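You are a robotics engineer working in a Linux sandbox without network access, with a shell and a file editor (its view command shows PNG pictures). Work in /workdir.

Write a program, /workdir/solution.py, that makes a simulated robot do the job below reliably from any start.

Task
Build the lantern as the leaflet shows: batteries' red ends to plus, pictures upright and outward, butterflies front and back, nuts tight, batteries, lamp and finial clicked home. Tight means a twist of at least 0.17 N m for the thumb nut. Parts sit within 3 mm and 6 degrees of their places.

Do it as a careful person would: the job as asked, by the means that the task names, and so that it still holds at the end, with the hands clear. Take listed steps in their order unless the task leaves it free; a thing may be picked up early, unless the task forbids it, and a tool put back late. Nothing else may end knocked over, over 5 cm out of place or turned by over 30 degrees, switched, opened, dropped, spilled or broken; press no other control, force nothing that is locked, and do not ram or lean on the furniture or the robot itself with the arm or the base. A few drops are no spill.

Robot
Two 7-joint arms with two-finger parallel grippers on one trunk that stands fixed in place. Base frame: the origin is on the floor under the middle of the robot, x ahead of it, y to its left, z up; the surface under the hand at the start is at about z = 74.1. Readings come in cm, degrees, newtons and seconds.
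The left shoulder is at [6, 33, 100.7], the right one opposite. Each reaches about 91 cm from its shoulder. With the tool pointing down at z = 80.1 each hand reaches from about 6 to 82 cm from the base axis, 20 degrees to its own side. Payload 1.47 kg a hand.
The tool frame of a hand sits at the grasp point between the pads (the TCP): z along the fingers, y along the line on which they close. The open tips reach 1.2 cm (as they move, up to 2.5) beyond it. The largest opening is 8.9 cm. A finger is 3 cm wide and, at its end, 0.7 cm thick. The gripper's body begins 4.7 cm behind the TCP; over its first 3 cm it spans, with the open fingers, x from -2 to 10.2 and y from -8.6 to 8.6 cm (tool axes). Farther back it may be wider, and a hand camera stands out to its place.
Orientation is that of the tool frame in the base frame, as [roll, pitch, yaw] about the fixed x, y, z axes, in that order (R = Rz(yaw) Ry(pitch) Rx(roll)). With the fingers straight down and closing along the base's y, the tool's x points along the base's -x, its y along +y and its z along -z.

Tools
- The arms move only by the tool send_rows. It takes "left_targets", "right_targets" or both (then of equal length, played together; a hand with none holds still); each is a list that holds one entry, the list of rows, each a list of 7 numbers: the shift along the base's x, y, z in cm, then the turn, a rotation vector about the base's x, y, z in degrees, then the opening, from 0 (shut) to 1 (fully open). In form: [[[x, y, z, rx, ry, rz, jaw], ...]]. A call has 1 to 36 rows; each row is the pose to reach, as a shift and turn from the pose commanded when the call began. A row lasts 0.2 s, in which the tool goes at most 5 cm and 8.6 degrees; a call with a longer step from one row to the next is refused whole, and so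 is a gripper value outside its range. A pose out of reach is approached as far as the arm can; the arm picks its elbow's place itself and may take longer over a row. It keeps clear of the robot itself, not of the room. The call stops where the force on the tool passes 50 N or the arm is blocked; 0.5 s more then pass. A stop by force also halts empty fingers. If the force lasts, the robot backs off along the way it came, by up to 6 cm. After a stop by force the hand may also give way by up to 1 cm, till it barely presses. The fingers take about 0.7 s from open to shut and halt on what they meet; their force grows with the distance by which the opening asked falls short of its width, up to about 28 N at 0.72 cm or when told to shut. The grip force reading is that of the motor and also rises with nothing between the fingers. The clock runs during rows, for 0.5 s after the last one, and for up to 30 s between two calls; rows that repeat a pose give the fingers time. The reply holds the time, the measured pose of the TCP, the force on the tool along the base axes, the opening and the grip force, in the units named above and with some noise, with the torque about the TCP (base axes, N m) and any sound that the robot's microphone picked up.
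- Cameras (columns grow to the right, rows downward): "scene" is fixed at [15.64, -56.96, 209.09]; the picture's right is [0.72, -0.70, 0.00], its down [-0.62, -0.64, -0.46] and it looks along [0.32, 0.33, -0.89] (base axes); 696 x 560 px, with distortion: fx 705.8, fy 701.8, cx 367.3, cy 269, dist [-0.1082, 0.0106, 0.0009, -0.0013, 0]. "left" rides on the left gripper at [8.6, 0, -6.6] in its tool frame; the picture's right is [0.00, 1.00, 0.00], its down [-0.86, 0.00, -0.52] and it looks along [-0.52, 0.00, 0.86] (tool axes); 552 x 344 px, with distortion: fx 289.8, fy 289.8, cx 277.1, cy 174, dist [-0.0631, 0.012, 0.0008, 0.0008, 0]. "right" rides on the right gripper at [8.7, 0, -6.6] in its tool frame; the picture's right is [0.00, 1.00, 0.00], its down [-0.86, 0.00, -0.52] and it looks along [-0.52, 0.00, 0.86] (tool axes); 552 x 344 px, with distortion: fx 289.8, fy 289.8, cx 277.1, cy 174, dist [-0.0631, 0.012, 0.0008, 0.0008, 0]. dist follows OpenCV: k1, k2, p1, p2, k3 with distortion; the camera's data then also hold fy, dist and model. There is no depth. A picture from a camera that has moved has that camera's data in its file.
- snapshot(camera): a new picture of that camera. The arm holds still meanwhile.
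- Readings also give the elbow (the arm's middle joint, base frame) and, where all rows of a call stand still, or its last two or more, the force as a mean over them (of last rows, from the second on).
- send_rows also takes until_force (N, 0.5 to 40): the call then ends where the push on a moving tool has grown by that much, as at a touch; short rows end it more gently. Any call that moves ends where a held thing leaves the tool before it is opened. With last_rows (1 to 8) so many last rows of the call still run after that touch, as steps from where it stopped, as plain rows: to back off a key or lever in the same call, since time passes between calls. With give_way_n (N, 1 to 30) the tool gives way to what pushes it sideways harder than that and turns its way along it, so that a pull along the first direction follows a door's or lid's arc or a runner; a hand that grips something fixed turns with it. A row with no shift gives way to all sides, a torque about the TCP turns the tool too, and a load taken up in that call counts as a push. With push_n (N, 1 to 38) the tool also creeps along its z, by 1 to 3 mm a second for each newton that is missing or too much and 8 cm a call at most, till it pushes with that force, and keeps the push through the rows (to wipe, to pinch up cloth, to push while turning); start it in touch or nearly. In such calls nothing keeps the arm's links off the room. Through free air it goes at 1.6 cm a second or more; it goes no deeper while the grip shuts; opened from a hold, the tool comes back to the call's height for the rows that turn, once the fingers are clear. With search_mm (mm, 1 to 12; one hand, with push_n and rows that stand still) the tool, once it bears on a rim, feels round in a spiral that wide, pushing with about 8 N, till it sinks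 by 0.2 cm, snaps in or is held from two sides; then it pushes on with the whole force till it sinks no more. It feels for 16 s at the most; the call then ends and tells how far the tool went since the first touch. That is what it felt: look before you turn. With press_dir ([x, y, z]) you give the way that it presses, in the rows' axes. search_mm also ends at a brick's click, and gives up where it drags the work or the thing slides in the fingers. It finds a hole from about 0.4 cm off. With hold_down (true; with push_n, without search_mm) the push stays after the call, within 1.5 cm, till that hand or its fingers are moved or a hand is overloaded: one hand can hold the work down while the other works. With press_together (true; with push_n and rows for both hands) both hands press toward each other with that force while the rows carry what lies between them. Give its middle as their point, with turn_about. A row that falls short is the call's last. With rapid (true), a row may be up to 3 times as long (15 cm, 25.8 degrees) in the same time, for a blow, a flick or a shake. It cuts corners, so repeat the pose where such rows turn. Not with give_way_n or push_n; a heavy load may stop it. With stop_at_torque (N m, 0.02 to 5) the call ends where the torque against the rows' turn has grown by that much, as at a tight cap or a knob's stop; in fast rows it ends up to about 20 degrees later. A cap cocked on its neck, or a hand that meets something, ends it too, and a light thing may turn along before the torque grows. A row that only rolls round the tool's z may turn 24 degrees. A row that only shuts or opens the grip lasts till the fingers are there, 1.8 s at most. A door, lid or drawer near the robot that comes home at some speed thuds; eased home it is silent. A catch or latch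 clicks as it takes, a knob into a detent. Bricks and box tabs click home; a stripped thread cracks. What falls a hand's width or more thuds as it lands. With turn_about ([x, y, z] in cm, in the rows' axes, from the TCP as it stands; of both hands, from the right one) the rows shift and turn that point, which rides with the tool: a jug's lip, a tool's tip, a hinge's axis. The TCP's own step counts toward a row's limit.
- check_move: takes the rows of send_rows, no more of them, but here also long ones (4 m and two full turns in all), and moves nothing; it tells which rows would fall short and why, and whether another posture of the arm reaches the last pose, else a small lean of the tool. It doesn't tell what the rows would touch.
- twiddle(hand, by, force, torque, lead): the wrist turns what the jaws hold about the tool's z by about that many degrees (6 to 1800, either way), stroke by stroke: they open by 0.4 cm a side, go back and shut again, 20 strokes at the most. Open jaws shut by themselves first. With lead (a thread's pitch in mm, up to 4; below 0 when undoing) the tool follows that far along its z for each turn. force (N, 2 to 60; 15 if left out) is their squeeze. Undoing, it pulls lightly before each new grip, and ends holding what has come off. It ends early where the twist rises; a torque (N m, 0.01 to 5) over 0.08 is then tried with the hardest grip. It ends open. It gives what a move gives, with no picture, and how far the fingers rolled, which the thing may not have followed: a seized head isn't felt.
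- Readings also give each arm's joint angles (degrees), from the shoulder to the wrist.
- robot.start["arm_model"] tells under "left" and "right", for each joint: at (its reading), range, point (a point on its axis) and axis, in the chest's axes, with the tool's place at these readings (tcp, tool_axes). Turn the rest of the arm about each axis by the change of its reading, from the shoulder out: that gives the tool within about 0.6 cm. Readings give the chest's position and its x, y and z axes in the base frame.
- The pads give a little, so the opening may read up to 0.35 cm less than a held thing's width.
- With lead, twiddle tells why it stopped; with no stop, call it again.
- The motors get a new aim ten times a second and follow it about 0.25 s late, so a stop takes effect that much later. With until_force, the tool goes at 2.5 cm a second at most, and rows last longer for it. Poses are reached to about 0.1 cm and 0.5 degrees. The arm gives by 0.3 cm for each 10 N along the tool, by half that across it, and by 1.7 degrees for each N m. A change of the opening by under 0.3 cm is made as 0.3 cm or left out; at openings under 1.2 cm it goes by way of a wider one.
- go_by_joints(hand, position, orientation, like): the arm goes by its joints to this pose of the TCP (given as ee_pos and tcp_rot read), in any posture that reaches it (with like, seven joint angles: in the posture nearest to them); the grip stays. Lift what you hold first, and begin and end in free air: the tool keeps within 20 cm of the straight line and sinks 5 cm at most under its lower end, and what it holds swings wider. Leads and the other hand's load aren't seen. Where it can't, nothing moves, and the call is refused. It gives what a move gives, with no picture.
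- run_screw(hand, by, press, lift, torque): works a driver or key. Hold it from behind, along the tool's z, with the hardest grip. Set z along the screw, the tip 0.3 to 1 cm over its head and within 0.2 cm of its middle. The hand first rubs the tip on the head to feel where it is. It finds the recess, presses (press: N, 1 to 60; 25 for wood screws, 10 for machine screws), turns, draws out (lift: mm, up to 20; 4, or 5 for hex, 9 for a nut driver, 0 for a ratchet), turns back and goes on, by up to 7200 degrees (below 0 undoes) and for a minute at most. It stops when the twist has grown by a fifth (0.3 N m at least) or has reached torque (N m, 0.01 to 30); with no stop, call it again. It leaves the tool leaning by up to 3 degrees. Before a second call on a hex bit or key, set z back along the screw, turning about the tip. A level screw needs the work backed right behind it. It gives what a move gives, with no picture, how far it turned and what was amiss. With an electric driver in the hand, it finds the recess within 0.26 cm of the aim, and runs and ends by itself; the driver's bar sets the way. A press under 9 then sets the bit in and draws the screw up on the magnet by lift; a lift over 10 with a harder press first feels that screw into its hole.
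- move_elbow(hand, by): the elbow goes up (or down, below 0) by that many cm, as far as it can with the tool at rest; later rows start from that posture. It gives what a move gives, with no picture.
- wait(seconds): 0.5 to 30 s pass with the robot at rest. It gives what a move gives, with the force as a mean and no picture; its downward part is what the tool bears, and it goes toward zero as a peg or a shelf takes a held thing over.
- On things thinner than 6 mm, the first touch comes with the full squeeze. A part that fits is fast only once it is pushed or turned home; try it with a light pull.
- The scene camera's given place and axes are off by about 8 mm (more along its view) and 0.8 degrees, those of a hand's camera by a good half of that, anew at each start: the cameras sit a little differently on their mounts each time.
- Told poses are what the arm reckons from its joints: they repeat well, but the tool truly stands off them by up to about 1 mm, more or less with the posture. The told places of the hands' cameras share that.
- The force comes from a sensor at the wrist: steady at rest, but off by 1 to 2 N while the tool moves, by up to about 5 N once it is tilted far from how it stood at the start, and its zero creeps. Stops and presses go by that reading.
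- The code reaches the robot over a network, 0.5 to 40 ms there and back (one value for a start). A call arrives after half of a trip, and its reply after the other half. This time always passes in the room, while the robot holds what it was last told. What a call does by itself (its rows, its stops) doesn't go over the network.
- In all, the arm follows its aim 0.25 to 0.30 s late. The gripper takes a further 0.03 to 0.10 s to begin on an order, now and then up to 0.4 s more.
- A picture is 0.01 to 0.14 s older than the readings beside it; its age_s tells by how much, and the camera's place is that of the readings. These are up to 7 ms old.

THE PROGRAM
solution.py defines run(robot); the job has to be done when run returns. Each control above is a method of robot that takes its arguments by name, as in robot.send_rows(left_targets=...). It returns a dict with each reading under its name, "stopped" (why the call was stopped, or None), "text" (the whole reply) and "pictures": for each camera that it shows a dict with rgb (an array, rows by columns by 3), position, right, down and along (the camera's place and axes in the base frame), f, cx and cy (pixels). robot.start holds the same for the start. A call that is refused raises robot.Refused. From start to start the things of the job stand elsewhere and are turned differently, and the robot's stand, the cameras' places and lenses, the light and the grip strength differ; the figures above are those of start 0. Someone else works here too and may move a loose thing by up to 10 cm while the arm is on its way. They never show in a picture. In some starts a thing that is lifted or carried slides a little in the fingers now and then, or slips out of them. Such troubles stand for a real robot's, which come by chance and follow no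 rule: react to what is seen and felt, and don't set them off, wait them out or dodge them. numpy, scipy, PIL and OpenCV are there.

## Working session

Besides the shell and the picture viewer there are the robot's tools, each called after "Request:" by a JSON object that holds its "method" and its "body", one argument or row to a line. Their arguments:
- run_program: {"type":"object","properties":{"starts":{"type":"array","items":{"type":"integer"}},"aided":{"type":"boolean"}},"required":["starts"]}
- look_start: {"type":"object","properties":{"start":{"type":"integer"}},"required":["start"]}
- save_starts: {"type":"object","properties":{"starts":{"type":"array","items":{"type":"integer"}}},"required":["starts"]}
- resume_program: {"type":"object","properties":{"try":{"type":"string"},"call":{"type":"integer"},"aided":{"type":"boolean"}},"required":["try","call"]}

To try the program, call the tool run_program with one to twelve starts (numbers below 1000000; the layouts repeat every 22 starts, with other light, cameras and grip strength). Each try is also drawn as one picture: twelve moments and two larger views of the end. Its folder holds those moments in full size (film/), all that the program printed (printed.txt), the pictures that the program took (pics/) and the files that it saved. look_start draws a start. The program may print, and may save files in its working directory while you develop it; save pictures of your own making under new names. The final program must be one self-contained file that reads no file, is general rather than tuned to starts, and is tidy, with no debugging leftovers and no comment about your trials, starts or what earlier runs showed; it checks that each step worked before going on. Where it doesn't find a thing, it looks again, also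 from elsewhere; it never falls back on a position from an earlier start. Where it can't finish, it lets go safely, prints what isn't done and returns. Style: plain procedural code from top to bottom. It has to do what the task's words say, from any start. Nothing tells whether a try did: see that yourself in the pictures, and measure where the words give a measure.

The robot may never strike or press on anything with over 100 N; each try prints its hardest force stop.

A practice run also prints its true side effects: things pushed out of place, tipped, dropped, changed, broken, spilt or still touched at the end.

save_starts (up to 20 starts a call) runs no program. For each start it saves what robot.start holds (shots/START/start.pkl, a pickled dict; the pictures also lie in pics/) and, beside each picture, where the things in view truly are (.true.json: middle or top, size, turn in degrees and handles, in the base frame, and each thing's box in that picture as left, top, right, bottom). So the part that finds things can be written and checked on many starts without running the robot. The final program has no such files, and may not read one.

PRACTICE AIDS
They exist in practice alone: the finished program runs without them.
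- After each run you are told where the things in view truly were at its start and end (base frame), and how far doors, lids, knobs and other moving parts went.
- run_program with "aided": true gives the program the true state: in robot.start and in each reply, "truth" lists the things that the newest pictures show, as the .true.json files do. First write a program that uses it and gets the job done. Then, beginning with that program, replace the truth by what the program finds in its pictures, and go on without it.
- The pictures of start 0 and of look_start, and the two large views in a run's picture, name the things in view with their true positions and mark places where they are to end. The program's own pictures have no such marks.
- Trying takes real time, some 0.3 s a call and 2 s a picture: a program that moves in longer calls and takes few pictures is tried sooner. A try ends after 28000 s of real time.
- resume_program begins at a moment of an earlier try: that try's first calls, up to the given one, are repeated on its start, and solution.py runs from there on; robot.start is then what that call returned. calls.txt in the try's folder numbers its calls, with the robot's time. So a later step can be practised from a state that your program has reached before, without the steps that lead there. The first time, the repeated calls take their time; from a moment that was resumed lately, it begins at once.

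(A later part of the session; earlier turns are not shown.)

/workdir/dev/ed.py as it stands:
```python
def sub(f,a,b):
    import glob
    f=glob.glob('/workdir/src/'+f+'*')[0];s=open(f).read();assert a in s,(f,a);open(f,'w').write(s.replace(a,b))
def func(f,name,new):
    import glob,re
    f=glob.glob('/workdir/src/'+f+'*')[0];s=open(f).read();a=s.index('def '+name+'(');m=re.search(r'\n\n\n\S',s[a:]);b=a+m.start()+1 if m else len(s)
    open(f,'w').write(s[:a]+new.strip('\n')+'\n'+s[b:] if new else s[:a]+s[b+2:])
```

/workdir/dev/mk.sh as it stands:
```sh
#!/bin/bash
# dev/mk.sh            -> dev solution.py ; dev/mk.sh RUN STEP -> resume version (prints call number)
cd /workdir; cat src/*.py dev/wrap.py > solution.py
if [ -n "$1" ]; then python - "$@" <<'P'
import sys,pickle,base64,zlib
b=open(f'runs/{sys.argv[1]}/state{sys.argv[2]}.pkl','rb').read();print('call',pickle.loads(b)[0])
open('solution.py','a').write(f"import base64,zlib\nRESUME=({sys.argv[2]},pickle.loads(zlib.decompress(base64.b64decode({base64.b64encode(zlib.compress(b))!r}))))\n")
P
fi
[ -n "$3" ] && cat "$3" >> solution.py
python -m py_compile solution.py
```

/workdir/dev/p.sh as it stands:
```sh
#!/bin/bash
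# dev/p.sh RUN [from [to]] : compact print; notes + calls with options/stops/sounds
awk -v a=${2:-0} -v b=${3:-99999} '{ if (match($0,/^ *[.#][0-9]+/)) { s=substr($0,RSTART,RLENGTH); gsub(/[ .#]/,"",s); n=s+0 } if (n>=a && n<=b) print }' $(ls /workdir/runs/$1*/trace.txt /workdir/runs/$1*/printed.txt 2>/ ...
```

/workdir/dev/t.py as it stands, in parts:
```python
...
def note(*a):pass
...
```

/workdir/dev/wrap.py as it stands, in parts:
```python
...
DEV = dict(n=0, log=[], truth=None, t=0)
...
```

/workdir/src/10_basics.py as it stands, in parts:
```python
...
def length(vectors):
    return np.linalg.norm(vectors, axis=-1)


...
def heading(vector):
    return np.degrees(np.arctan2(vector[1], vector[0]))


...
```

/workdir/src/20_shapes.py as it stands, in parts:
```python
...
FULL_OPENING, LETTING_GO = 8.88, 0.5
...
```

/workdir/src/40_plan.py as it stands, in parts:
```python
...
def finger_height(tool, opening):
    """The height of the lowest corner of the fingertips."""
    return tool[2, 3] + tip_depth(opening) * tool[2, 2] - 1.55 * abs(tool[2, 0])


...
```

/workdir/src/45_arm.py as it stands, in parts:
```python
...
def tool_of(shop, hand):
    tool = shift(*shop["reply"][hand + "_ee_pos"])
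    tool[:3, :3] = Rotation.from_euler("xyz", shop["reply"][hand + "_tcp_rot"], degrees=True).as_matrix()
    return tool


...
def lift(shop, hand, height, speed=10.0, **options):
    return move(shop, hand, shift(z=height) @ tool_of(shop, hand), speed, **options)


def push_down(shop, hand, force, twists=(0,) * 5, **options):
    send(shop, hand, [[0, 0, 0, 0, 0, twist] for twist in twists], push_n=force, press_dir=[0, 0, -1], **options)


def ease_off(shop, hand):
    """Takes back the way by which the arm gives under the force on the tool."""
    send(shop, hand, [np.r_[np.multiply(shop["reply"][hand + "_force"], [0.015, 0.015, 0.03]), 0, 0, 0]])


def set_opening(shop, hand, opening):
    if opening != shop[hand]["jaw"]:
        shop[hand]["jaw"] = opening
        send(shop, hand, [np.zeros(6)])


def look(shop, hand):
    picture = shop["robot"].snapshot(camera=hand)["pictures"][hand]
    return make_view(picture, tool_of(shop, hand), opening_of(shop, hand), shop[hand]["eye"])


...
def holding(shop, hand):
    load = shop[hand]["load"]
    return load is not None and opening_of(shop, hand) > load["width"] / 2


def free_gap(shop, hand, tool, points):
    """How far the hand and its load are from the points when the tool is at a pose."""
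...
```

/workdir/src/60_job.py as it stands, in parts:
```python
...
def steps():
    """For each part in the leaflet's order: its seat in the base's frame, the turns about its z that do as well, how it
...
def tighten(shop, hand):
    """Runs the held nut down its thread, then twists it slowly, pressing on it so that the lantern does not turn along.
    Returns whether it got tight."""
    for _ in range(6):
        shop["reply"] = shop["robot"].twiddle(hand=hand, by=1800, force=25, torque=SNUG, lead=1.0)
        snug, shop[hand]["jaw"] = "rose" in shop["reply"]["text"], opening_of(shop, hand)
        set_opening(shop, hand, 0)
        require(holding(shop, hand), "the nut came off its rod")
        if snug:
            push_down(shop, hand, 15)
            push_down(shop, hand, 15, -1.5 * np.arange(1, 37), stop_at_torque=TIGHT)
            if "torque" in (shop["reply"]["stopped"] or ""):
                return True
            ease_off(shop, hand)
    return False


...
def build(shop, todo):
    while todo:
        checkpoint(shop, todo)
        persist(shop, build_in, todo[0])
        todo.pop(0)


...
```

```bash
cd /workdir; PAT='YAW|touch|in nut|STEP|TROUB|seated|twid|stop_at|Error|heard|: [58],' W=280 dev/p.sh 020_start2 | sed 's/stopped in row/SIR/; s/(right hand): the torque grew by the amount asked//; s/, .press_dir.: .0, 0, -1.//; s/stop_at_torque/sat/' | head -70
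```

```text
#362 t0 === STEP 16.0 nut cpu 0.6
#378 t587 touch nut 0.87
   .379 send r {'push_n': 5} [35.46 8.51 89.18] F [-1.4 -2.7 5.4] T [-0.09 0.1 -0.18] o 2.2
#380 t591 in nut 0.4
#381 t591 YAW start [14.0] [87.2] frame [180.0] [[40.0 4.0 85.4]] tool 119.5 -64.0
   .382 twid r {'by': 1800, 'force': 25, 'torque': 0.15, 'lead': 1.0} [35.55 8.59 88.77] F [-0.3 0 0.0] T [-0.02 -0.03 0] o 3.45 fingers rolled: 1120.0 strokes: 7
   .384 twid r {'by': 1800, 'force': 25, 'torque': 0.15, 'lead': 1.0} [35.4 8.57 88.48] F [0 -0.1 0] T [0 0.01 0] o 3.41 fingers rolled: 900.0 strokes: 6
   .386 twid r {'by': 1800, 'force': 25, 'torque': 0.15, 'lead': 1.0} [35.43 8.59 88.45] F [0 0.4 -0.3] T [-0.08 0.03 -0.01] o 3.41 fingers rolled: 134.0 strokes: 3 stopped: the twist at the wrist rose to the torque asked for
#389 t740 YAW before [0] [86.6] frame [180.0] [[39.9 4.1 85.5]] tool -14.4 72.2
   .390 send r {'push_n': 15, 'sat': 0.32} [35.46 8.64 88.42] F [-0.1 0.6 0.2] T [-0.09 -0.07 -0.04] o 2.24 SIR 6 
#391 t742 YAW end [-2.0] [86.6] frame [179.0] [[39.9 4.1 85.4]] tool -20.6 78.5
   .396 send r {'push_n': 20, 'sat': 0.36} [35.73 8.53 88.41] F [-0.8 -1.4 0.9] T [-0.01 -0.02 0.06] o 2.2 SIR 13 
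#397 t750 YAW do 0.36 True [-3.0] [86.6] frame [179.0] [[39.8 4.1 85.4]] tool -18.3 76.2
   .402 send r {'push_n': 20, 'sat': 0.42} [35.89 8.6 88.43] F [-0.9 -1.1 0.6] T [-0.03 -0.05 0] o 2.27 SIR 6 
#403 t757 YAW do 0.42 True [-4.0] [86.6] frame [180.0] [[39.8 4.1 85.4]] tool -4.6 63.1
   .408 send r {'push_n': 20, 'sat': 0.5} [36.02 8.51 88.45] F [0.3 1.7 0] T [-0.21 0.05 0.11] o 2.24 SIR 25 
#409 t771 YAW do 0.5 True [-29.0] [86.6] frame [179.0] [[39.7 4.1 85.4]] tool -18.4 76.5
   .414 send r {'push_n': 20, 'sat': 0.6} [36.21 8.59 88.43] F [-3.3 -8.5 20.0] T [-0.4 0.38 0.39] o 2.2
#415 t788 YAW do 0.6 False [] [] frame [173.0] [[39.1 4.8 85.5]] tool -51.8 109.0
#418 t792 seated nut 0.74 [-0.01 0.01 -0.06 -0.1 -0.07 0]
#418 t792 === STEP 17.0 nut cpu 3.72
#436 t818 touch nut 0.4
#436 t818 in nut 0.4
#437 t818 YAW start [] [] frame [173.0] [[39.1 4.7 85.4]] tool 38.5 11.3
   .438 twid r {'by': 1800, 'force': 25, 'torque': 0.15, 'lead': 1.0} [34.05 0.57 88.8] F [-0.2 -0.1 0.2] T [-0.01 0 0.0] o 3.45 fingers rolled: 1040.0 strokes: 7
   .440 twid r {'by': 1800, 'force': 25, 'torque': 0.15, 'lead': 1.0} [34.0 0.48 88.5] F [0.2 0.2 0.3] T [-0.06 0.05 0.01] o 3.45 fingers rolled: 900.0 strokes: 6
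   .442 twid r {'by': 1800, 'force': 25, 'torque': 0.15, 'lead': 1.0} [34.06 0.54 88.44] F [-0.4 0.2 0] T [-0.05 -0.04 -0.01] o 3.45 fingers rolled: 208.0 strokes: 4 stopped: the twist at the wrist rose to the torque asked for
#445 t977 YAW before [] [] frame [173.0] [[39.1 4.5 85.4]] tool 92.3 -42.4
   .446 send r {'push_n': 15, 'sat': 0.32} [34.07 0.59 88.42] F [0 0.6 -0.3] T [-0.09 0.01 -0.02] o 2.24 SIR 4 
#447 t978 YAW end [] [] frame [173.0] [[39.1 4.5 85.4]] tool 88.2 -38.1
#450 t980 seated nut 0.77 [-0.03 -0.1 -0.17 0.41 -0.19 0]
#450 t980 === STEP 18.0 nut cpu 5.66
#466 t1002 touch nut 0.4
#466 t1002 in nut 0.4
#467 t1002 YAW start [] [] frame [173.0] [[39.1 4.5 85.4]] tool -81.2 122.5
   .468 twid r {'by': 1800, 'force': 25, 'torque': 0.15, 'lead': 1.0} [43.04 -0.9 88.94] F [-0.2 0.3 0.1] T [-0.05 -0.02 0] o 3.48 fingers rolled: 1110.0 strokes: 7
   .470 twid r {'by': 1800, 'force': 25, 'torque': 0.15, 'lead': 1.0} [42.85 -0.86 88.76] F [-0.1 0.3 -0.2] T [-0.06 0.01 0] o 3.48 fingers rolled: 900.0 strokes: 6
   .472 twid r {'by': 1800, 'force': 25, 'torque': 0.15, 'lead': 1.0} [42.76 -0.96 88.7] F [-0.3 0.2 0.1] T [-0.05 -0.02 -0.01] o 3.45 fingers rolled: 135.0 strokes: 3 stopped: the twist at the wrist rose to the torque asked for
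#475 t1158 YAW before [] [] frame [171.0] [[38.9 4.3 85.4]] tool -42.9 86.8
   .476 send r {'push_n': 15, 'sat': 0.32} [42.85 -0.97 88.43] F [0.7 0.9 0.5] T [0.01 0.15 -0.09] o 2.27 SIR 21 
#477 t1166 YAW end [] [] frame [171.0] [[38.9 4.3 85.4]] tool -73.0 116.2
   .482 send r {'push_n': 20, 'sat': 0.36} [42.88 -1.01 88.43] F [0.6 -0.7 0.2] T [0.14 0.02 -0.13] o 2.24 SIR 3 
#483 t1172 YAW do 0.36 True [] [] frame [171.0] [[38.9 4.3 85.4]] tool -55.3 98.3
   .488 send r {'push_n': 20, 'sat': 0.42} [42.93 -1.02 88.41] F [1.0 0.2 0.3] T [0.1 0.03 -0.06] o 2.27 SIR 4 
#489 t1178 YAW do 0.42 True [] [] frame [171.0] [[38.9 4.4 85.4]] tool -39.3 82.5
   .494 send r {'push_n': 20, 'sat': 0.5} [42.94 -1.16 88.42] F [-7.5 -9.3 19.4] T [-0.09 0.18 0.17] o 2.24
#495 t1194 YAW do 0.5 False [] [] frame [171.0] [[39.0 4.4 85.4]] tool -73.0 115.3
#498 t1197 seated nut 0.67 [-0.02 0.04 -0.1 -0.29 -0.22 0]
```

```bash
cd /workdir
cat > dev/e.py <<'E'
exec(open('/workdir/dev/ed.py').read())
sub('60','''    for _ in range(6):
        shop["reply"] = shop["robot"].twiddle''','''    load = shop[hand]["load"]
    set_opening(shop, hand, load["width"] + LETTING_GO)
    lift(shop, hand, 0.75 - finger_height(load["grip"], load["width"]))
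    for _ in range(6):
        shop["reply"] = shop["robot"].twiddle''')
E
python dev/e.py; cat > dev/x_nut.py <<'E'
def nutyaw(shop,hand,tag):
    look(shop,hand);p=tool_of(shop,hand)[:3,3]
    n=[t for t in DEV['truth'] if 'nut' in t['name'] and length(np.array(t['centre'][:2])-p[:2])<1]
    b=[t for t in DEV['truth'] if 'frame' in t['name']]
    note('YAW',tag,[t['yaw'] for t in n],[t['centre'][2] for t in n],'frame',[t['yaw'] for t in b],[t['centre'] for t in b],'tool',heading(tool_of(shop,hand)[:3,0]),p[2])
NUT=[0]
def tighten(shop,hand):
    load = shop[hand]["load"]
    set_opening(shop, hand, load["width"] + LETTING_GO)
    lift(shop, hand, 0.75 - finger_height(load["grip"], load["width"]))
    nutyaw(shop,hand,'start');NUT[0]+=1
    for i in range(5):
        shop['reply']=shop['robot'].twiddle(hand=hand,by=1800,force=25,torque=.1 if NUT[0]==1 else .28,lead=1.0)
        if 'rose' in shop['reply']['text']:break
    nutyaw(shop,hand,'snug')
    if NUT[0]==1:
      for tq in (.15,.2,.25,.3,.35):
        shop['reply']=shop['robot'].twiddle(hand=hand,by=40,force=25,torque=tq,lead=1.0);nutyaw(shop,hand,f'tw {tq}')
    shop[hand]['jaw']=3.4
    for tq in (.3,.36,.42):
        set_opening(shop,hand,3.04);set_opening(shop,hand,0);push_down(shop,hand,12)
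        push_down(shop,hand,12,-1.*np.arange(1,37),stop_at_torque=tq);s=shop['reply']['stopped'];nutyaw(shop,hand,f'do {tq} {bool(s)}')
        if not s: ease_off(shop,hand);break
    return True
def resumed(shop,k): build(shop,steps()[k:k+2])
E
dev/mk.sh 018_start2 13 dev/x_nut.py
```

```text
call 362
```

Request:
{"method": "resume_program", "body": {
  "try": "018_start2",
  "call": 362,
  "aided": true
}}

```text
start 2: the program ran to its end; ended at 1013 s after 77 calls; force stops 0; side effects: none; picture: runs/021_start2/film.png
truly, at the start (base frame, cm): lantern base middle [65.7, -3.4, 80.7], turned -83.0 degrees; amber shade middle [54.0, -40.0, 76.9], turned 99.0 degrees; grooved post middle [59.1, 16.2, 78.9], turned -114.0 degrees; grooved post middle [66.3, 13.1, 78.9], turned -86.0 degrees; grooved post middle [67.0, 19.4, 78.9], turned -69.0 degrees; grooved post middle [63.0, 27.2, 78.9], turned -81.0 degrees; butterfly panel middle [74.9, 2.3, 79.3], turned -82.0 degrees; tulip panel middle [73.4, 12.8, 79.3], turned -82.0 degrees; butterfly panel middle [79.9, 13.7, 79.3], turned -82.0 degrees; tulip panel middle [81.4, 3.2, 79.3], turned -82.0 degrees; top frame middle [76.5, -19.4, 74.8], turned -78.0 degrees; lantern roof middle [79.1, -40.3, 76.9], turned -168.0 degrees; battery middle [70.8, 30.1, 75.0], turned 98.0 degrees; battery middle [49.9, -10.0, 75.0], turned -76.0 degrees; lamp unit middle [51.3, -21.9, 76.7], turned -154.0 degrees; thumb nut middle [63.5, -18.8, 75.0], turned -162.0 degrees
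truly, at the end (base frame, cm): lantern base middle [40.1, 3.7, 80.7], turned -93.0 degrees; amber shade middle [40.2, 3.8, 81.0], turned 118.0 degrees; grooved post middle [35.7, 8.5, 80.3], turned 87.0 degrees; grooved post middle [35.2, -0.6, 80.3], turned -3.0 degrees; grooved post middle [44.5, -1.1, 80.3], turned -92.0 degrees; butterfly panel middle [35.4, 4.0, 80.5], turned -93.0 degrees; tulip panel middle [39.9, -1.0, 80.5], turned -3.0 degrees; tulip panel middle [40.4, 8.4, 80.5], turned 177.0 degrees; top frame middle [40.1, 3.8, 85.4], turned 177.0 degrees; lantern roof middle [79.1, -40.3, 76.9], turned -168.0 degrees; lamp unit middle [40.1, 3.7, 78.5], turned 87.0 degrees; thumb nut middle [35.8, 8.5, 86.6], turned -34.0 degrees; thumb nut middle [64.9, -33.3, 75.0], turned -108.0 degrees; thumb nut middle [35.3, -0.6, 86.6], turned 106.0 degrees; thumb nut middle [72.2, -41.1, 75.0], turned -66.0 degrees; crystal finial middle [69.9, -30.0, 75.5], turned 167.0 degrees
```

```bash
cd /workdir; PAT='YAW|touch|in nut|STEP|TROUB|seated|twid|stop_at|Error|heard|: [58],' W=280 dev/p.sh 021_start2 | sed 's/stopped in row/SIR/; s/(right hand): the torque grew by the amount asked//; s/, .press_dir.: .0, 0, -1.//; s/stop_at_torque/sat/' | head -70
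```

```text
#362 t0 === STEP 17.0 nut cpu 0.3
#378 t586 touch nut 0.79
   .379 send r {'push_n': 5} [35.55 8.56 89.1] F [-0.6 -1.0 3.7] T [-0.08 0.07 0.01] o 2.24
#380 t591 in nut 0.36
#383 t593 YAW start [13.0] [87.2] frame [179.0] [[40.0 4.1 85.4]] tool 120.0 89.56
   .384 twid r {'by': 1800, 'force': 25, 'torque': 0.1, 'lead': 1.0} [35.54 8.63 89.25] F [-0.1 0.2 -0.2] T [-0.05 0.01 0] o 3.45 fingers rolled: 1120.0 strokes: 7
   .385 twid r {'by': 1800, 'force': 25, 'torque': 0.1, 'lead': 1.0} [35.48 8.74 89.07] F [-0.4 0.2 0] T [-0.05 -0.04 0] o 3.45 fingers rolled: 900.0 strokes: 6
   .386 twid r {'by': 1800, 'force': 25, 'torque': 0.1, 'lead': 1.0} [35.37 8.74 89.08] F [-0.4 0.3 0.1] T [-0.06 -0.05 -0.01] o 3.45 fingers rolled: 134.0 strokes: 3 stopped: the twist at the wrist rose to the torque asked for
#387 t739 YAW snug [-16.0] [86.6] frame [179.0] [[40.0 4.2 85.4]] tool -31.6 89.08
   .388 twid r {'by': 40, 'force': 25, 'torque': 0.15, 'lead': 1.0} [35.39 8.73 89.08] F [-0.2 -0.2 -0.1] T [0 0.0 -0.01] o 3.45 fingers rolled: 2.0 strokes: 2 stopped: the twist at the wrist rose to the torque asked for
#389 t750 YAW tw 0.15 [-20.0] [86.6] frame [179.0] [[40.0 4.2 85.4]] tool -35.4 89.08
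   .390 twid r {'by': 40, 'force': 25, 'torque': 0.2, 'lead': 1.0} [35.41 8.72 89.09] F [0.1 -0.1 -0.1] T [-0.02 0.04 0] o 3.45 fingers rolled: 1.0 strokes: 2 stopped: the twist at the wrist rose to the torque asked for
#391 t762 YAW tw 0.2 [-25.0] [86.6] frame [179.0] [[40.0 4.2 85.4]] tool -39.9 89.09
   .392 twid r {'by': 40, 'force': 25, 'torque': 0.25, 'lead': 1.0} [35.39 8.73 89.09] F [0.1 -0.1 0.2] T [-0.01 0.04 -0.01] o 3.45 fingers rolled: 1.0 strokes: 2 stopped: the twist at the wrist rose to the torque asked for
#393 t774 YAW tw 0.25 [-29.0] [86.6] frame [179.0] [[40.0 4.2 85.4]] tool -44.7 89.09
   .394 twid r {'by': 40, 'force': 25, 'torque': 0.3, 'lead': 1.0} [35.38 8.74 89.09] F [-0.2 0.1 0] T [-0.02 -0.02 -0.01] o 3.45 fingers rolled: 1.0 strokes: 2 stopped: the twist at the wrist rose to the torque asked for
#395 t786 YAW tw 0.3 [-31.0] [86.6] frame [179.0] [[40.0 4.2 85.4]] tool -49.5 89.09
   .396 twid r {'by': 40, 'force': 25, 'torque': 0.35, 'lead': 1.0} [35.42 8.81 89.07] F [-0.7 -0.2 0.3] T [0.01 -0.09 -0.01] o 3.41 fingers rolled: 40.0 strokes: 1
#397 t792 YAW tw 0.35 [-31.0] [86.6] frame [179.0] [[40.0 4.2 85.4]] tool -89.6 89.07
   .401 send r {'push_n': 12, 'sat': 0.3} [35.65 8.97 88.51] F [1.4 -0.2 10.3] T [-0.17 -0.02 0.03] o 2.27
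#402 t806 YAW do 0.3 False [-32.0] [86.6] frame [179.0] [[40.0 4.2 85.4]] tool -125.5 88.51
#406 t810 seated nut 0.75 [0.05 0.01 -0.1 -0.26 -0.03 0]
#406 t810 === STEP 18.0 nut cpu 3.0
#421 t834 touch nut 0.84
   .422 send r {'push_n': 5} [35.38 -0.46 89.17] F [-2.5 -3.4 5.7] T [-0.08 0.07 -0.01] o 2.27
#423 t838 in nut 0.42
#426 t840 YAW start [145.0] [87.2] frame [179.0] [[40.0 4.2 85.4]] tool 30.0 89.69
   .427 twid r {'by': 1800, 'force': 25, 'torque': 0.28, 'lead': 1.0} [35.45 -0.62 89.45] F [-0.4 -0.3 0.3] T [0.03 -0.04 0] o 3.48 fingers rolled: 1030.0 strokes: 7
   .428 twid r {'by': 1800, 'force': 25, 'torque': 0.28, 'lead': 1.0} [35.47 -0.6 89.11] F [0 0.2 0.4] T [-0.05 0.02 0] o 3.45 fingers rolled: 900.0 strokes: 6
   .429 twid r {'by': 1800, 'force': 25, 'torque': 0.28, 'lead': 1.0} [35.32 -0.67 89.03] F [-0.5 0 -0.2] T [-0.02 -0.05 0] o 3.45 fingers rolled: 234.0 strokes: 4 stopped: the twist at the wrist rose to the torque asked for
#430 t994 YAW snug [106.0] [86.6] frame [177.0] [[40.1 3.8 85.4]] tool 57.3 89.03
   .434 send r {'push_n': 12, 'sat': 0.3} [35.61 -0.58 88.5] F [0.9 -2.5 11.0] T [-0.14 -0.04 0.14] o 2.27
#435 t1009 YAW do 0.3 False [106.0] [86.6] frame [177.0] [[40.1 3.8 85.4]] tool 21.8 88.5
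#439 t1013 seated nut 0.69 [-0.05 0 -0.07 0.03 -0.37 0]
```

```bash
cd /workdir
for r in runs/017_* runs/018_* runs/019_* runs/02*; do echo $r $(stat -c %y $r/state0.pkl $r/state13.pkl $r/state17.pkl $r/log.pkl $r/film.png 2>/dev/null | cut -c12-16) $(grep END $r/trace.txt); done; nproc
```

```text
runs/017_start10 04:48 04:54 05:36 05:38 00:00 #510 t1318 END cpu 41.79
runs/017_start12 04:48 04:53 00:00 #281 t437 END cpu 24.77
runs/017_start2 04:48 04:55 00:00 #367 t559 END cpu 30.76
runs/017_start3 04:48 04:54 05:32 05:33 00:00 #495 t1306 END cpu 39.22
runs/017_start5 04:48 04:49 00:00 #95 t141 END cpu 19.36
runs/017_start7 04:48 04:54 05:35 05:37 00:00 #527 t1332 END cpu 45.46
runs/017_start8 04:48 00:00 #49 t77 END cpu 16.21
runs/017_start9 04:48 04:54 00:00 #357 t513 END cpu 29.09
runs/018_start12 06:36 06:45 00:00 #322 t658 END cpu 161.22
runs/018_start14 06:36 06:42 07:12 07:13 00:00 #628 t1017 END cpu 39.79
runs/018_start2 06:36 06:43 07:26 00:00 #517 t901 END cpu 37.34
runs/018_start5 06:36 06:49 07:14 07:17 00:00 #827 t1430 END cpu 92.38
runs/018_start8 06:37 06:42 00:00 #319 t528 END cpu 63.08
runs/018_start9 06:36 06:42 06:51 00:00 #516 t746 END cpu 58.96
runs/019_start9 08:19 08:37 00:00 #688 t1162 END cpu 27.55
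runs/020_start2 09:10 09:38 00:00 #498 t1197 END cpu 7.98
runs/021_start2 09:40 10:09 00:00 #439 t1013 END cpu 5.03
2
```

```bash
cd /workdir && wc -l src/*.py && cat src/60_job.py
```

```text
  150 src/10_basics.py
  195 src/20_shapes.py
   64 src/25_kinds.py
  161 src/30_vision.py
  154 src/35_find.py
  191 src/40_plan.py
  150 src/45_arm.py
  172 src/50_look.py
  108 src/55_handle.py
  241 src/60_job.py
 1586 total


# ---------------------------------------------------------------- the leaflet's steps

SNUG, TIGHT = 0.15, 0.32    # N m at the wrist; the nut must get 0.17, and friction and noise add to that


def steps():
    """For each part in the leaflet's order: its seat in the base's frame, the turns about its z that do as well, how it
    is set down, how high over the seat it may first touch ("slack") and, if it may be pressed, the height of its top."""
    def step(kind, seat, turns, heights, slack, **more):
        return {**PLAINLY, "kind": kind, "seat": seat, "turns": turns, "heights": heights, "slack": slack,
                "clicks": False, "part": None, **more}
    sides = (("butterfly", 0), ("tulip", 90), ("butterfly", 180), ("tulip", 270))
    return ([step("battery", shift(0, y, 2.75) @ turn(Y, 90), (0, -8, 8), (13, 2.2), 1.2, clicks=True, top=0.7)
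             for y in (-1.4, 1.4)]
            + [step("lamp", shift(z=PLATE_TOP), (0, 180), (13, 2.8), 0.6, clicks=True, top=4.8),
               step("shade", shift(z=4.06), ROUND, (11, 3.5), 0.5)]
            + [step("post", shift(x, y, 1.5), SQUARE, (13.5,), 0.5) for x, y in RODS]
            + [step(kind, turn(Z, side) @ shift(0, -4.6, PLATE_TOP), [0], (13, 9.9), 6, top=8.7, ledge=ROD_TOP + 0.3, slide=5.5)
               for kind, side in sides]
            + [step("frame", shift(z=FRAME_TOP - 1), SQUARE, (4.5,), 0.5)]
            + [step("nut", shift(x, y, FRAME_TOP), ROUND, (6, 2.4), 0.75, most_tilt=3) for x, y in RODS]
            + [step("roof", shift(z=11.1), ROUND, (5, 2.4), 0.35),
               step("finial", shift(z=15.1), ROUND, (6, 2.4), 0.65, clicks=True, top=3.25)])


def goals_of(shop, step):
    return [(shop["lantern"] @ step["seat"] @ turn(Z, angle), 0) for angle in step["turns"]]


def job_cost(shop, pose):
    """How awkward it would be, with the base at a pose, to build in the parts that are not round."""
    trial, total = {**shop, "things": [dict(thing) for thing in shop["things"]], "lantern": pose}, 0
    loose(trial, "base")[0].update(seat=UPRIGHT, pose=pose)
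    for step in steps():
        for part in loose(trial, step["kind"])[:1]:
            if step["turns"] != ROUND:
                plan = best_plan(trial, part, part["pose"], goals_of(trial, step), step)
                if not plan and step["kind"] not in PANELS:
                    plan = best_plan(trial, part, part["pose"], [(part["pose"], 10)], PLAINLY)
                total += plan["cost"] if plan else 80
            part.update(seat=step["seat"], pose=pose @ step["seat"])
    return total


def stand_base(shop):
    """Stands the base where the hands can best bring all parts to it, unless its own place is about as good."""
    if not loose(shop, "base"):
        raise LookupError("the base was not found")
    base = loose(shop, "base")[0]
    goals = [min([shift(*place) @ turn(Z, yaw + side) for side in SQUARE], key=lambda goal: abs(step_between(base["pose"], goal)[5]))
             for place in free_places(shop, base, 11)[:3] for yaw in (0, 45)]
    plan = best_plan(shop, base, base["pose"], [(goal, job_cost(shop, goal)) for goal in goals], PLAINLY)
    if plan and plan["cost"] < job_cost(shop, base["pose"]):
        take(shop, base, plan)
        set_down(shop, plan["hand"], plan["goal"])
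    calibrate_on_base(shop, base, [], 3)
    base["seat"] = UPRIGHT
    place_lantern(shop, base["pose"])


def next_move(shop, step):
    """The part to take next and its plan, and whether that is for the step's seat. If no part can go there directly,
    one is first laid nearer or on another face, or a neighbour that hems it in is moved away."""
    parts, goals = loose(shop, step["kind"]), goals_of(shop, step)
    for part in parts:
        plan = best_plan(shop, part, part["pose"], goals, step)
        if plan:
            return part, plan, True
    for part in parts:
        plan = relay_plan(shop, part, goals, step)
        if plan:
            return part, plan, False
    movable = [thing for thing in loose(shop, *PARTS) if thing["kind"] not in PANELS and thing is not parts[0]]
    for neighbour in sorted(movable, key=lambda thing: length(points_of(thing) - parts[0]["pose"][:3, 3]).min())[:3]:
        plan = best_plan(shop, neighbour, neighbour["pose"], [(stop, 0) for stop in stopovers(shop, neighbour)], PLAINLY)
        if plan and relay_plan({**shop, "things": others_than(shop, neighbour)}, parts[0], goals, step):
            return neighbour, plan, False
    shop["in doubt"] = parts[0]
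    raise RuntimeError(f"the {step['kind']} cannot be reached")


def line_up(shop, hand, seat, heights):
    """Brings the load to these heights over its seat, measuring both in the same picture before each move."""
    load = shop[hand]["load"]
    for height in heights:
        view = look(shop, hand)
        require(measure_load(shop, hand, view), f"the {load['part']['kind']} was not seen in the fingers")
        require(measure_lantern(shop, [view]), "the lantern was not seen in its place")
        require(move(shop, hand, shift(z=height) @ shop["lantern"] @ seat @ load["grip"], 6), "the hand was stopped over the seat")


def insert(shop, hand, step, seat):
    """Lowers the load into its seat. Where it catches, it feels for the way in or is lined up anew a little aside."""
    load, heights = shop[hand]["load"], step["heights"]
    go_to(shop, hand, shift(z=heights[0]) @ shop["lantern"] @ seat @ load["grip"])
    line_up(shop, hand, seat, heights[1:])
    for aside in np.r_[np.zeros((2, 3)), 0.15 * circle(4)]:
        line_up(shop, hand, shift(*aside) @ seat, heights[-1:])
        goal = shift(z=shop["table"]) @ seat
        if step["kind"] in PANELS:
            lift(shop, hand, shop["table"] + step["ledge"] - finger_height(tool_of(shop, hand), load["width"]), 2, until_force=6)
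        else:
            lower(shop, hand, goal)
            note("touch", step["kind"], height_over(shop, hand, goal))
            wiggle = np.array([0, 1, 2, 1, 0, -1, -2, -1] * 2 + [0]) * (7 if step["turns"] == ROUND else 1)
            for force, options in ((5, {"twists": wiggle}), (8, {"search_mm": 3})):
                if height_over(shop, hand, goal) > step["slack"] and holding(shop, hand):
                    push_down(shop, hand, force, **options)
                    ease_off(shop, hand)
        note("in", step["kind"], height_over(shop, hand, goal))
        require(holding(shop, hand), f"the {step['kind']} slipped out")
        if height_over(shop, hand, goal) < step["slack"] or shop["clicked"]:
            return
        lift(shop, hand, heights[-1] - height_over(shop, hand, goal), 4)
    shop["failed"].append(load["source"] @ load["grip"])
    raise RuntimeError(f"the {step['kind']} did not go in")


def tighten(shop, hand):
    """Runs the held nut down its thread, then twists it slowly, pressing on it so that the lantern does not turn along.
    Returns whether it got tight."""
    load = shop[hand]["load"]
    set_opening(shop, hand, load["width"] + LETTING_GO)
    lift(shop, hand, 0.75 - finger_height(load["grip"], load["width"]))
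    for _ in range(6):
        shop["reply"] = shop["robot"].twiddle(hand=hand, by=1800, force=25, torque=SNUG, lead=1.0)
        snug, shop[hand]["jaw"] = "rose" in shop["reply"]["text"], opening_of(shop, hand)
        set_opening(shop, hand, 0)
        require(holding(shop, hand), "the nut came off its rod")
        if snug:
            push_down(shop, hand, 15)
            push_down(shop, hand, 15, -1.5 * np.arange(1, 37), stop_at_torque=TIGHT)
            if "torque" in (shop["reply"]["stopped"] or ""):
                return True
            ease_off(shop, hand)
    return False


def put_in(shop, step):
    """Fetches the step's part, and leaves it in its seat."""
    if not loose(shop, step["kind"]):
        search(shop, {"kind": step["kind"], "pose": None})
    if not loose(shop, step["kind"]):
        raise LookupError(f"the {step['kind']} was not found")
    for _ in range(4):
        part, plan, direct = next_move(shop, step)
        take(shop, part, plan)
        if direct:
            break
        set_down(shop, plan["hand"], plan["goal"])
    require(direct, f"the {step['kind']} cannot be taken the way its seat needs")
    hand, seat, shop["clicked"] = plan["hand"], inverse(shop["lantern"]) @ plan["goal"], False
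    insert(shop, hand, step, seat)
    for force in (12, 22, 30):
        if step["clicks"] and not shop["clicked"]:
            push_down(shop, hand, force)
            note("pushed", step["kind"], force, height_over(shop, hand, shift(z=shop["table"]) @ seat))
    still_loose = step["kind"] == "nut" and not tighten(shop, hand)
    let_go(shop, hand, max(6, shop["table"] + ROD_TOP + 4 - tool_of(shop, hand)[2, 3]))
    if still_loose:
        raise LookupError("a nut did not get tight")
    step["part"], part["seat"], shop["in doubt"] = part, seat, None
    place_lantern(shop, shop["lantern"])


def press(shop, step, force):
    """Presses on the step's part with the shut fingertips. Returns how far its top then stands too high."""
    top, points = step["part"]["pose"][:3, 3] + (step["top"] + tip_depth(0)) * Z, obstacles(shop, step["part"])
    choices = itertools.product(HANDS, [tool_at(top, heading(shop["lantern"][:3, 0]) + yaw) for yaw in SQUARE])
    hand, tool = min(choices, key=lambda choice: pose_cost(shop, *choice, hand_boxes(0, 0), points))
    require(pose_cost(shop, hand, tool, hand_boxes(0, 0), points) < np.inf, f"the {step['kind']} cannot be pressed")
    go_to(shop, hand, shift(z=step["slack"] + 1) @ tool)
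    move(shop, hand, shift(z=-0.5) @ tool, 2, until_force=5)
    push_down(shop, hand, force)
    proud = tool_of(shop, hand)[2, 3] - tool[2, 3]
    note("pressed", step["kind"], proud)
    lift(shop, hand, max(6, shop["table"] + ROD_TOP + 4 - top[2]))
    return proud


def looks_seated(shop, part, views):
    if not measure_lantern(shop, views):
        return False
    pose, support = fit_pose(views, *screens_of([part])[0], [0.1, 0.1, 0.3, 1, 1, 2], screens_of(others_than(shop, part)))
    note("seated", part["kind"], support, step_between(part["pose"], pose))
    return support > LEAST_SUPPORT and np.all(np.abs(step_between(part["pose"], pose)) < [0.3, 0.3, 0.3, 6, 6, 6])


def build_in(shop, step):
    """Does one step, and checks by sound, touch and sight that it has worked."""
    if not step["part"]:
        put_in(shop, step)
    part, hand = step["part"], min(HANDS, key=lambda hand: shop[hand]["parked"])
    seated = looks_seated(shop, part, [look(shop, hand)])
    if step["clicks"] and not shop["clicked"]:
        require(press(shop, step, 38) < 0.15 or shop["clicked"], f"the {step['kind']} did not click home")
    if seated or looks_seated(shop, part, views_of(shop, points_of(part).mean(axis=0), 3, 24)):
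        return
    if step["kind"] in PANELS and abs(press(shop, step, 10)) < 0.3:
        return
    if not shop["clicked"] and step["kind"] != "nut":
        step["part"], part["seat"], shop["in doubt"] = None, None, part
    raise RuntimeError(f"the {step['kind']} does not sit in its place")


def withdraw(shop):
    for hand in sorted(HANDS, key=lambda hand: shop[hand]["parked"]):
        free_hand(shop, hand)
        park(shop, hand)


def build(shop, todo):
    while todo:
        checkpoint(shop, todo)
        persist(shop, build_in, todo[0])
        todo.pop(0)


def run(robot):
    shop = {"robot": robot, "reply": robot.start, "table": 74.1, "things": [], "clutter": np.zeros((0, 3)),
            "failed": [], "in doubt": None, "clicked": False}
    for hand in HANDS:
        shop[hand] = {**read_arm(robot.start, hand), "jaw": FULL_OPENING, "load": None, "parked": False,
                      "eye": {"mount": np.eye(4), "table": np.ones(3, np.float32)}}
        shop["reply"] = robot.move_elbow(hand=hand, by=12)
    todo = steps()
    try:
        persist(shop, survey)
        persist(shop, stand_base)
        build(shop, todo)
        print("The lantern is built.")
    except LookupError as error:
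        print(f"Giving up, as {error}. Not built in: {', '.join(step['kind'] for step in todo)}.")
        note("GIVING UP", traceback.format_exc()[-400:])
    shop["in doubt"] = None
    try:
        persist(shop, withdraw)
    except LookupError as error:
        print(f"The hands could not be parked, as {error}.")
```

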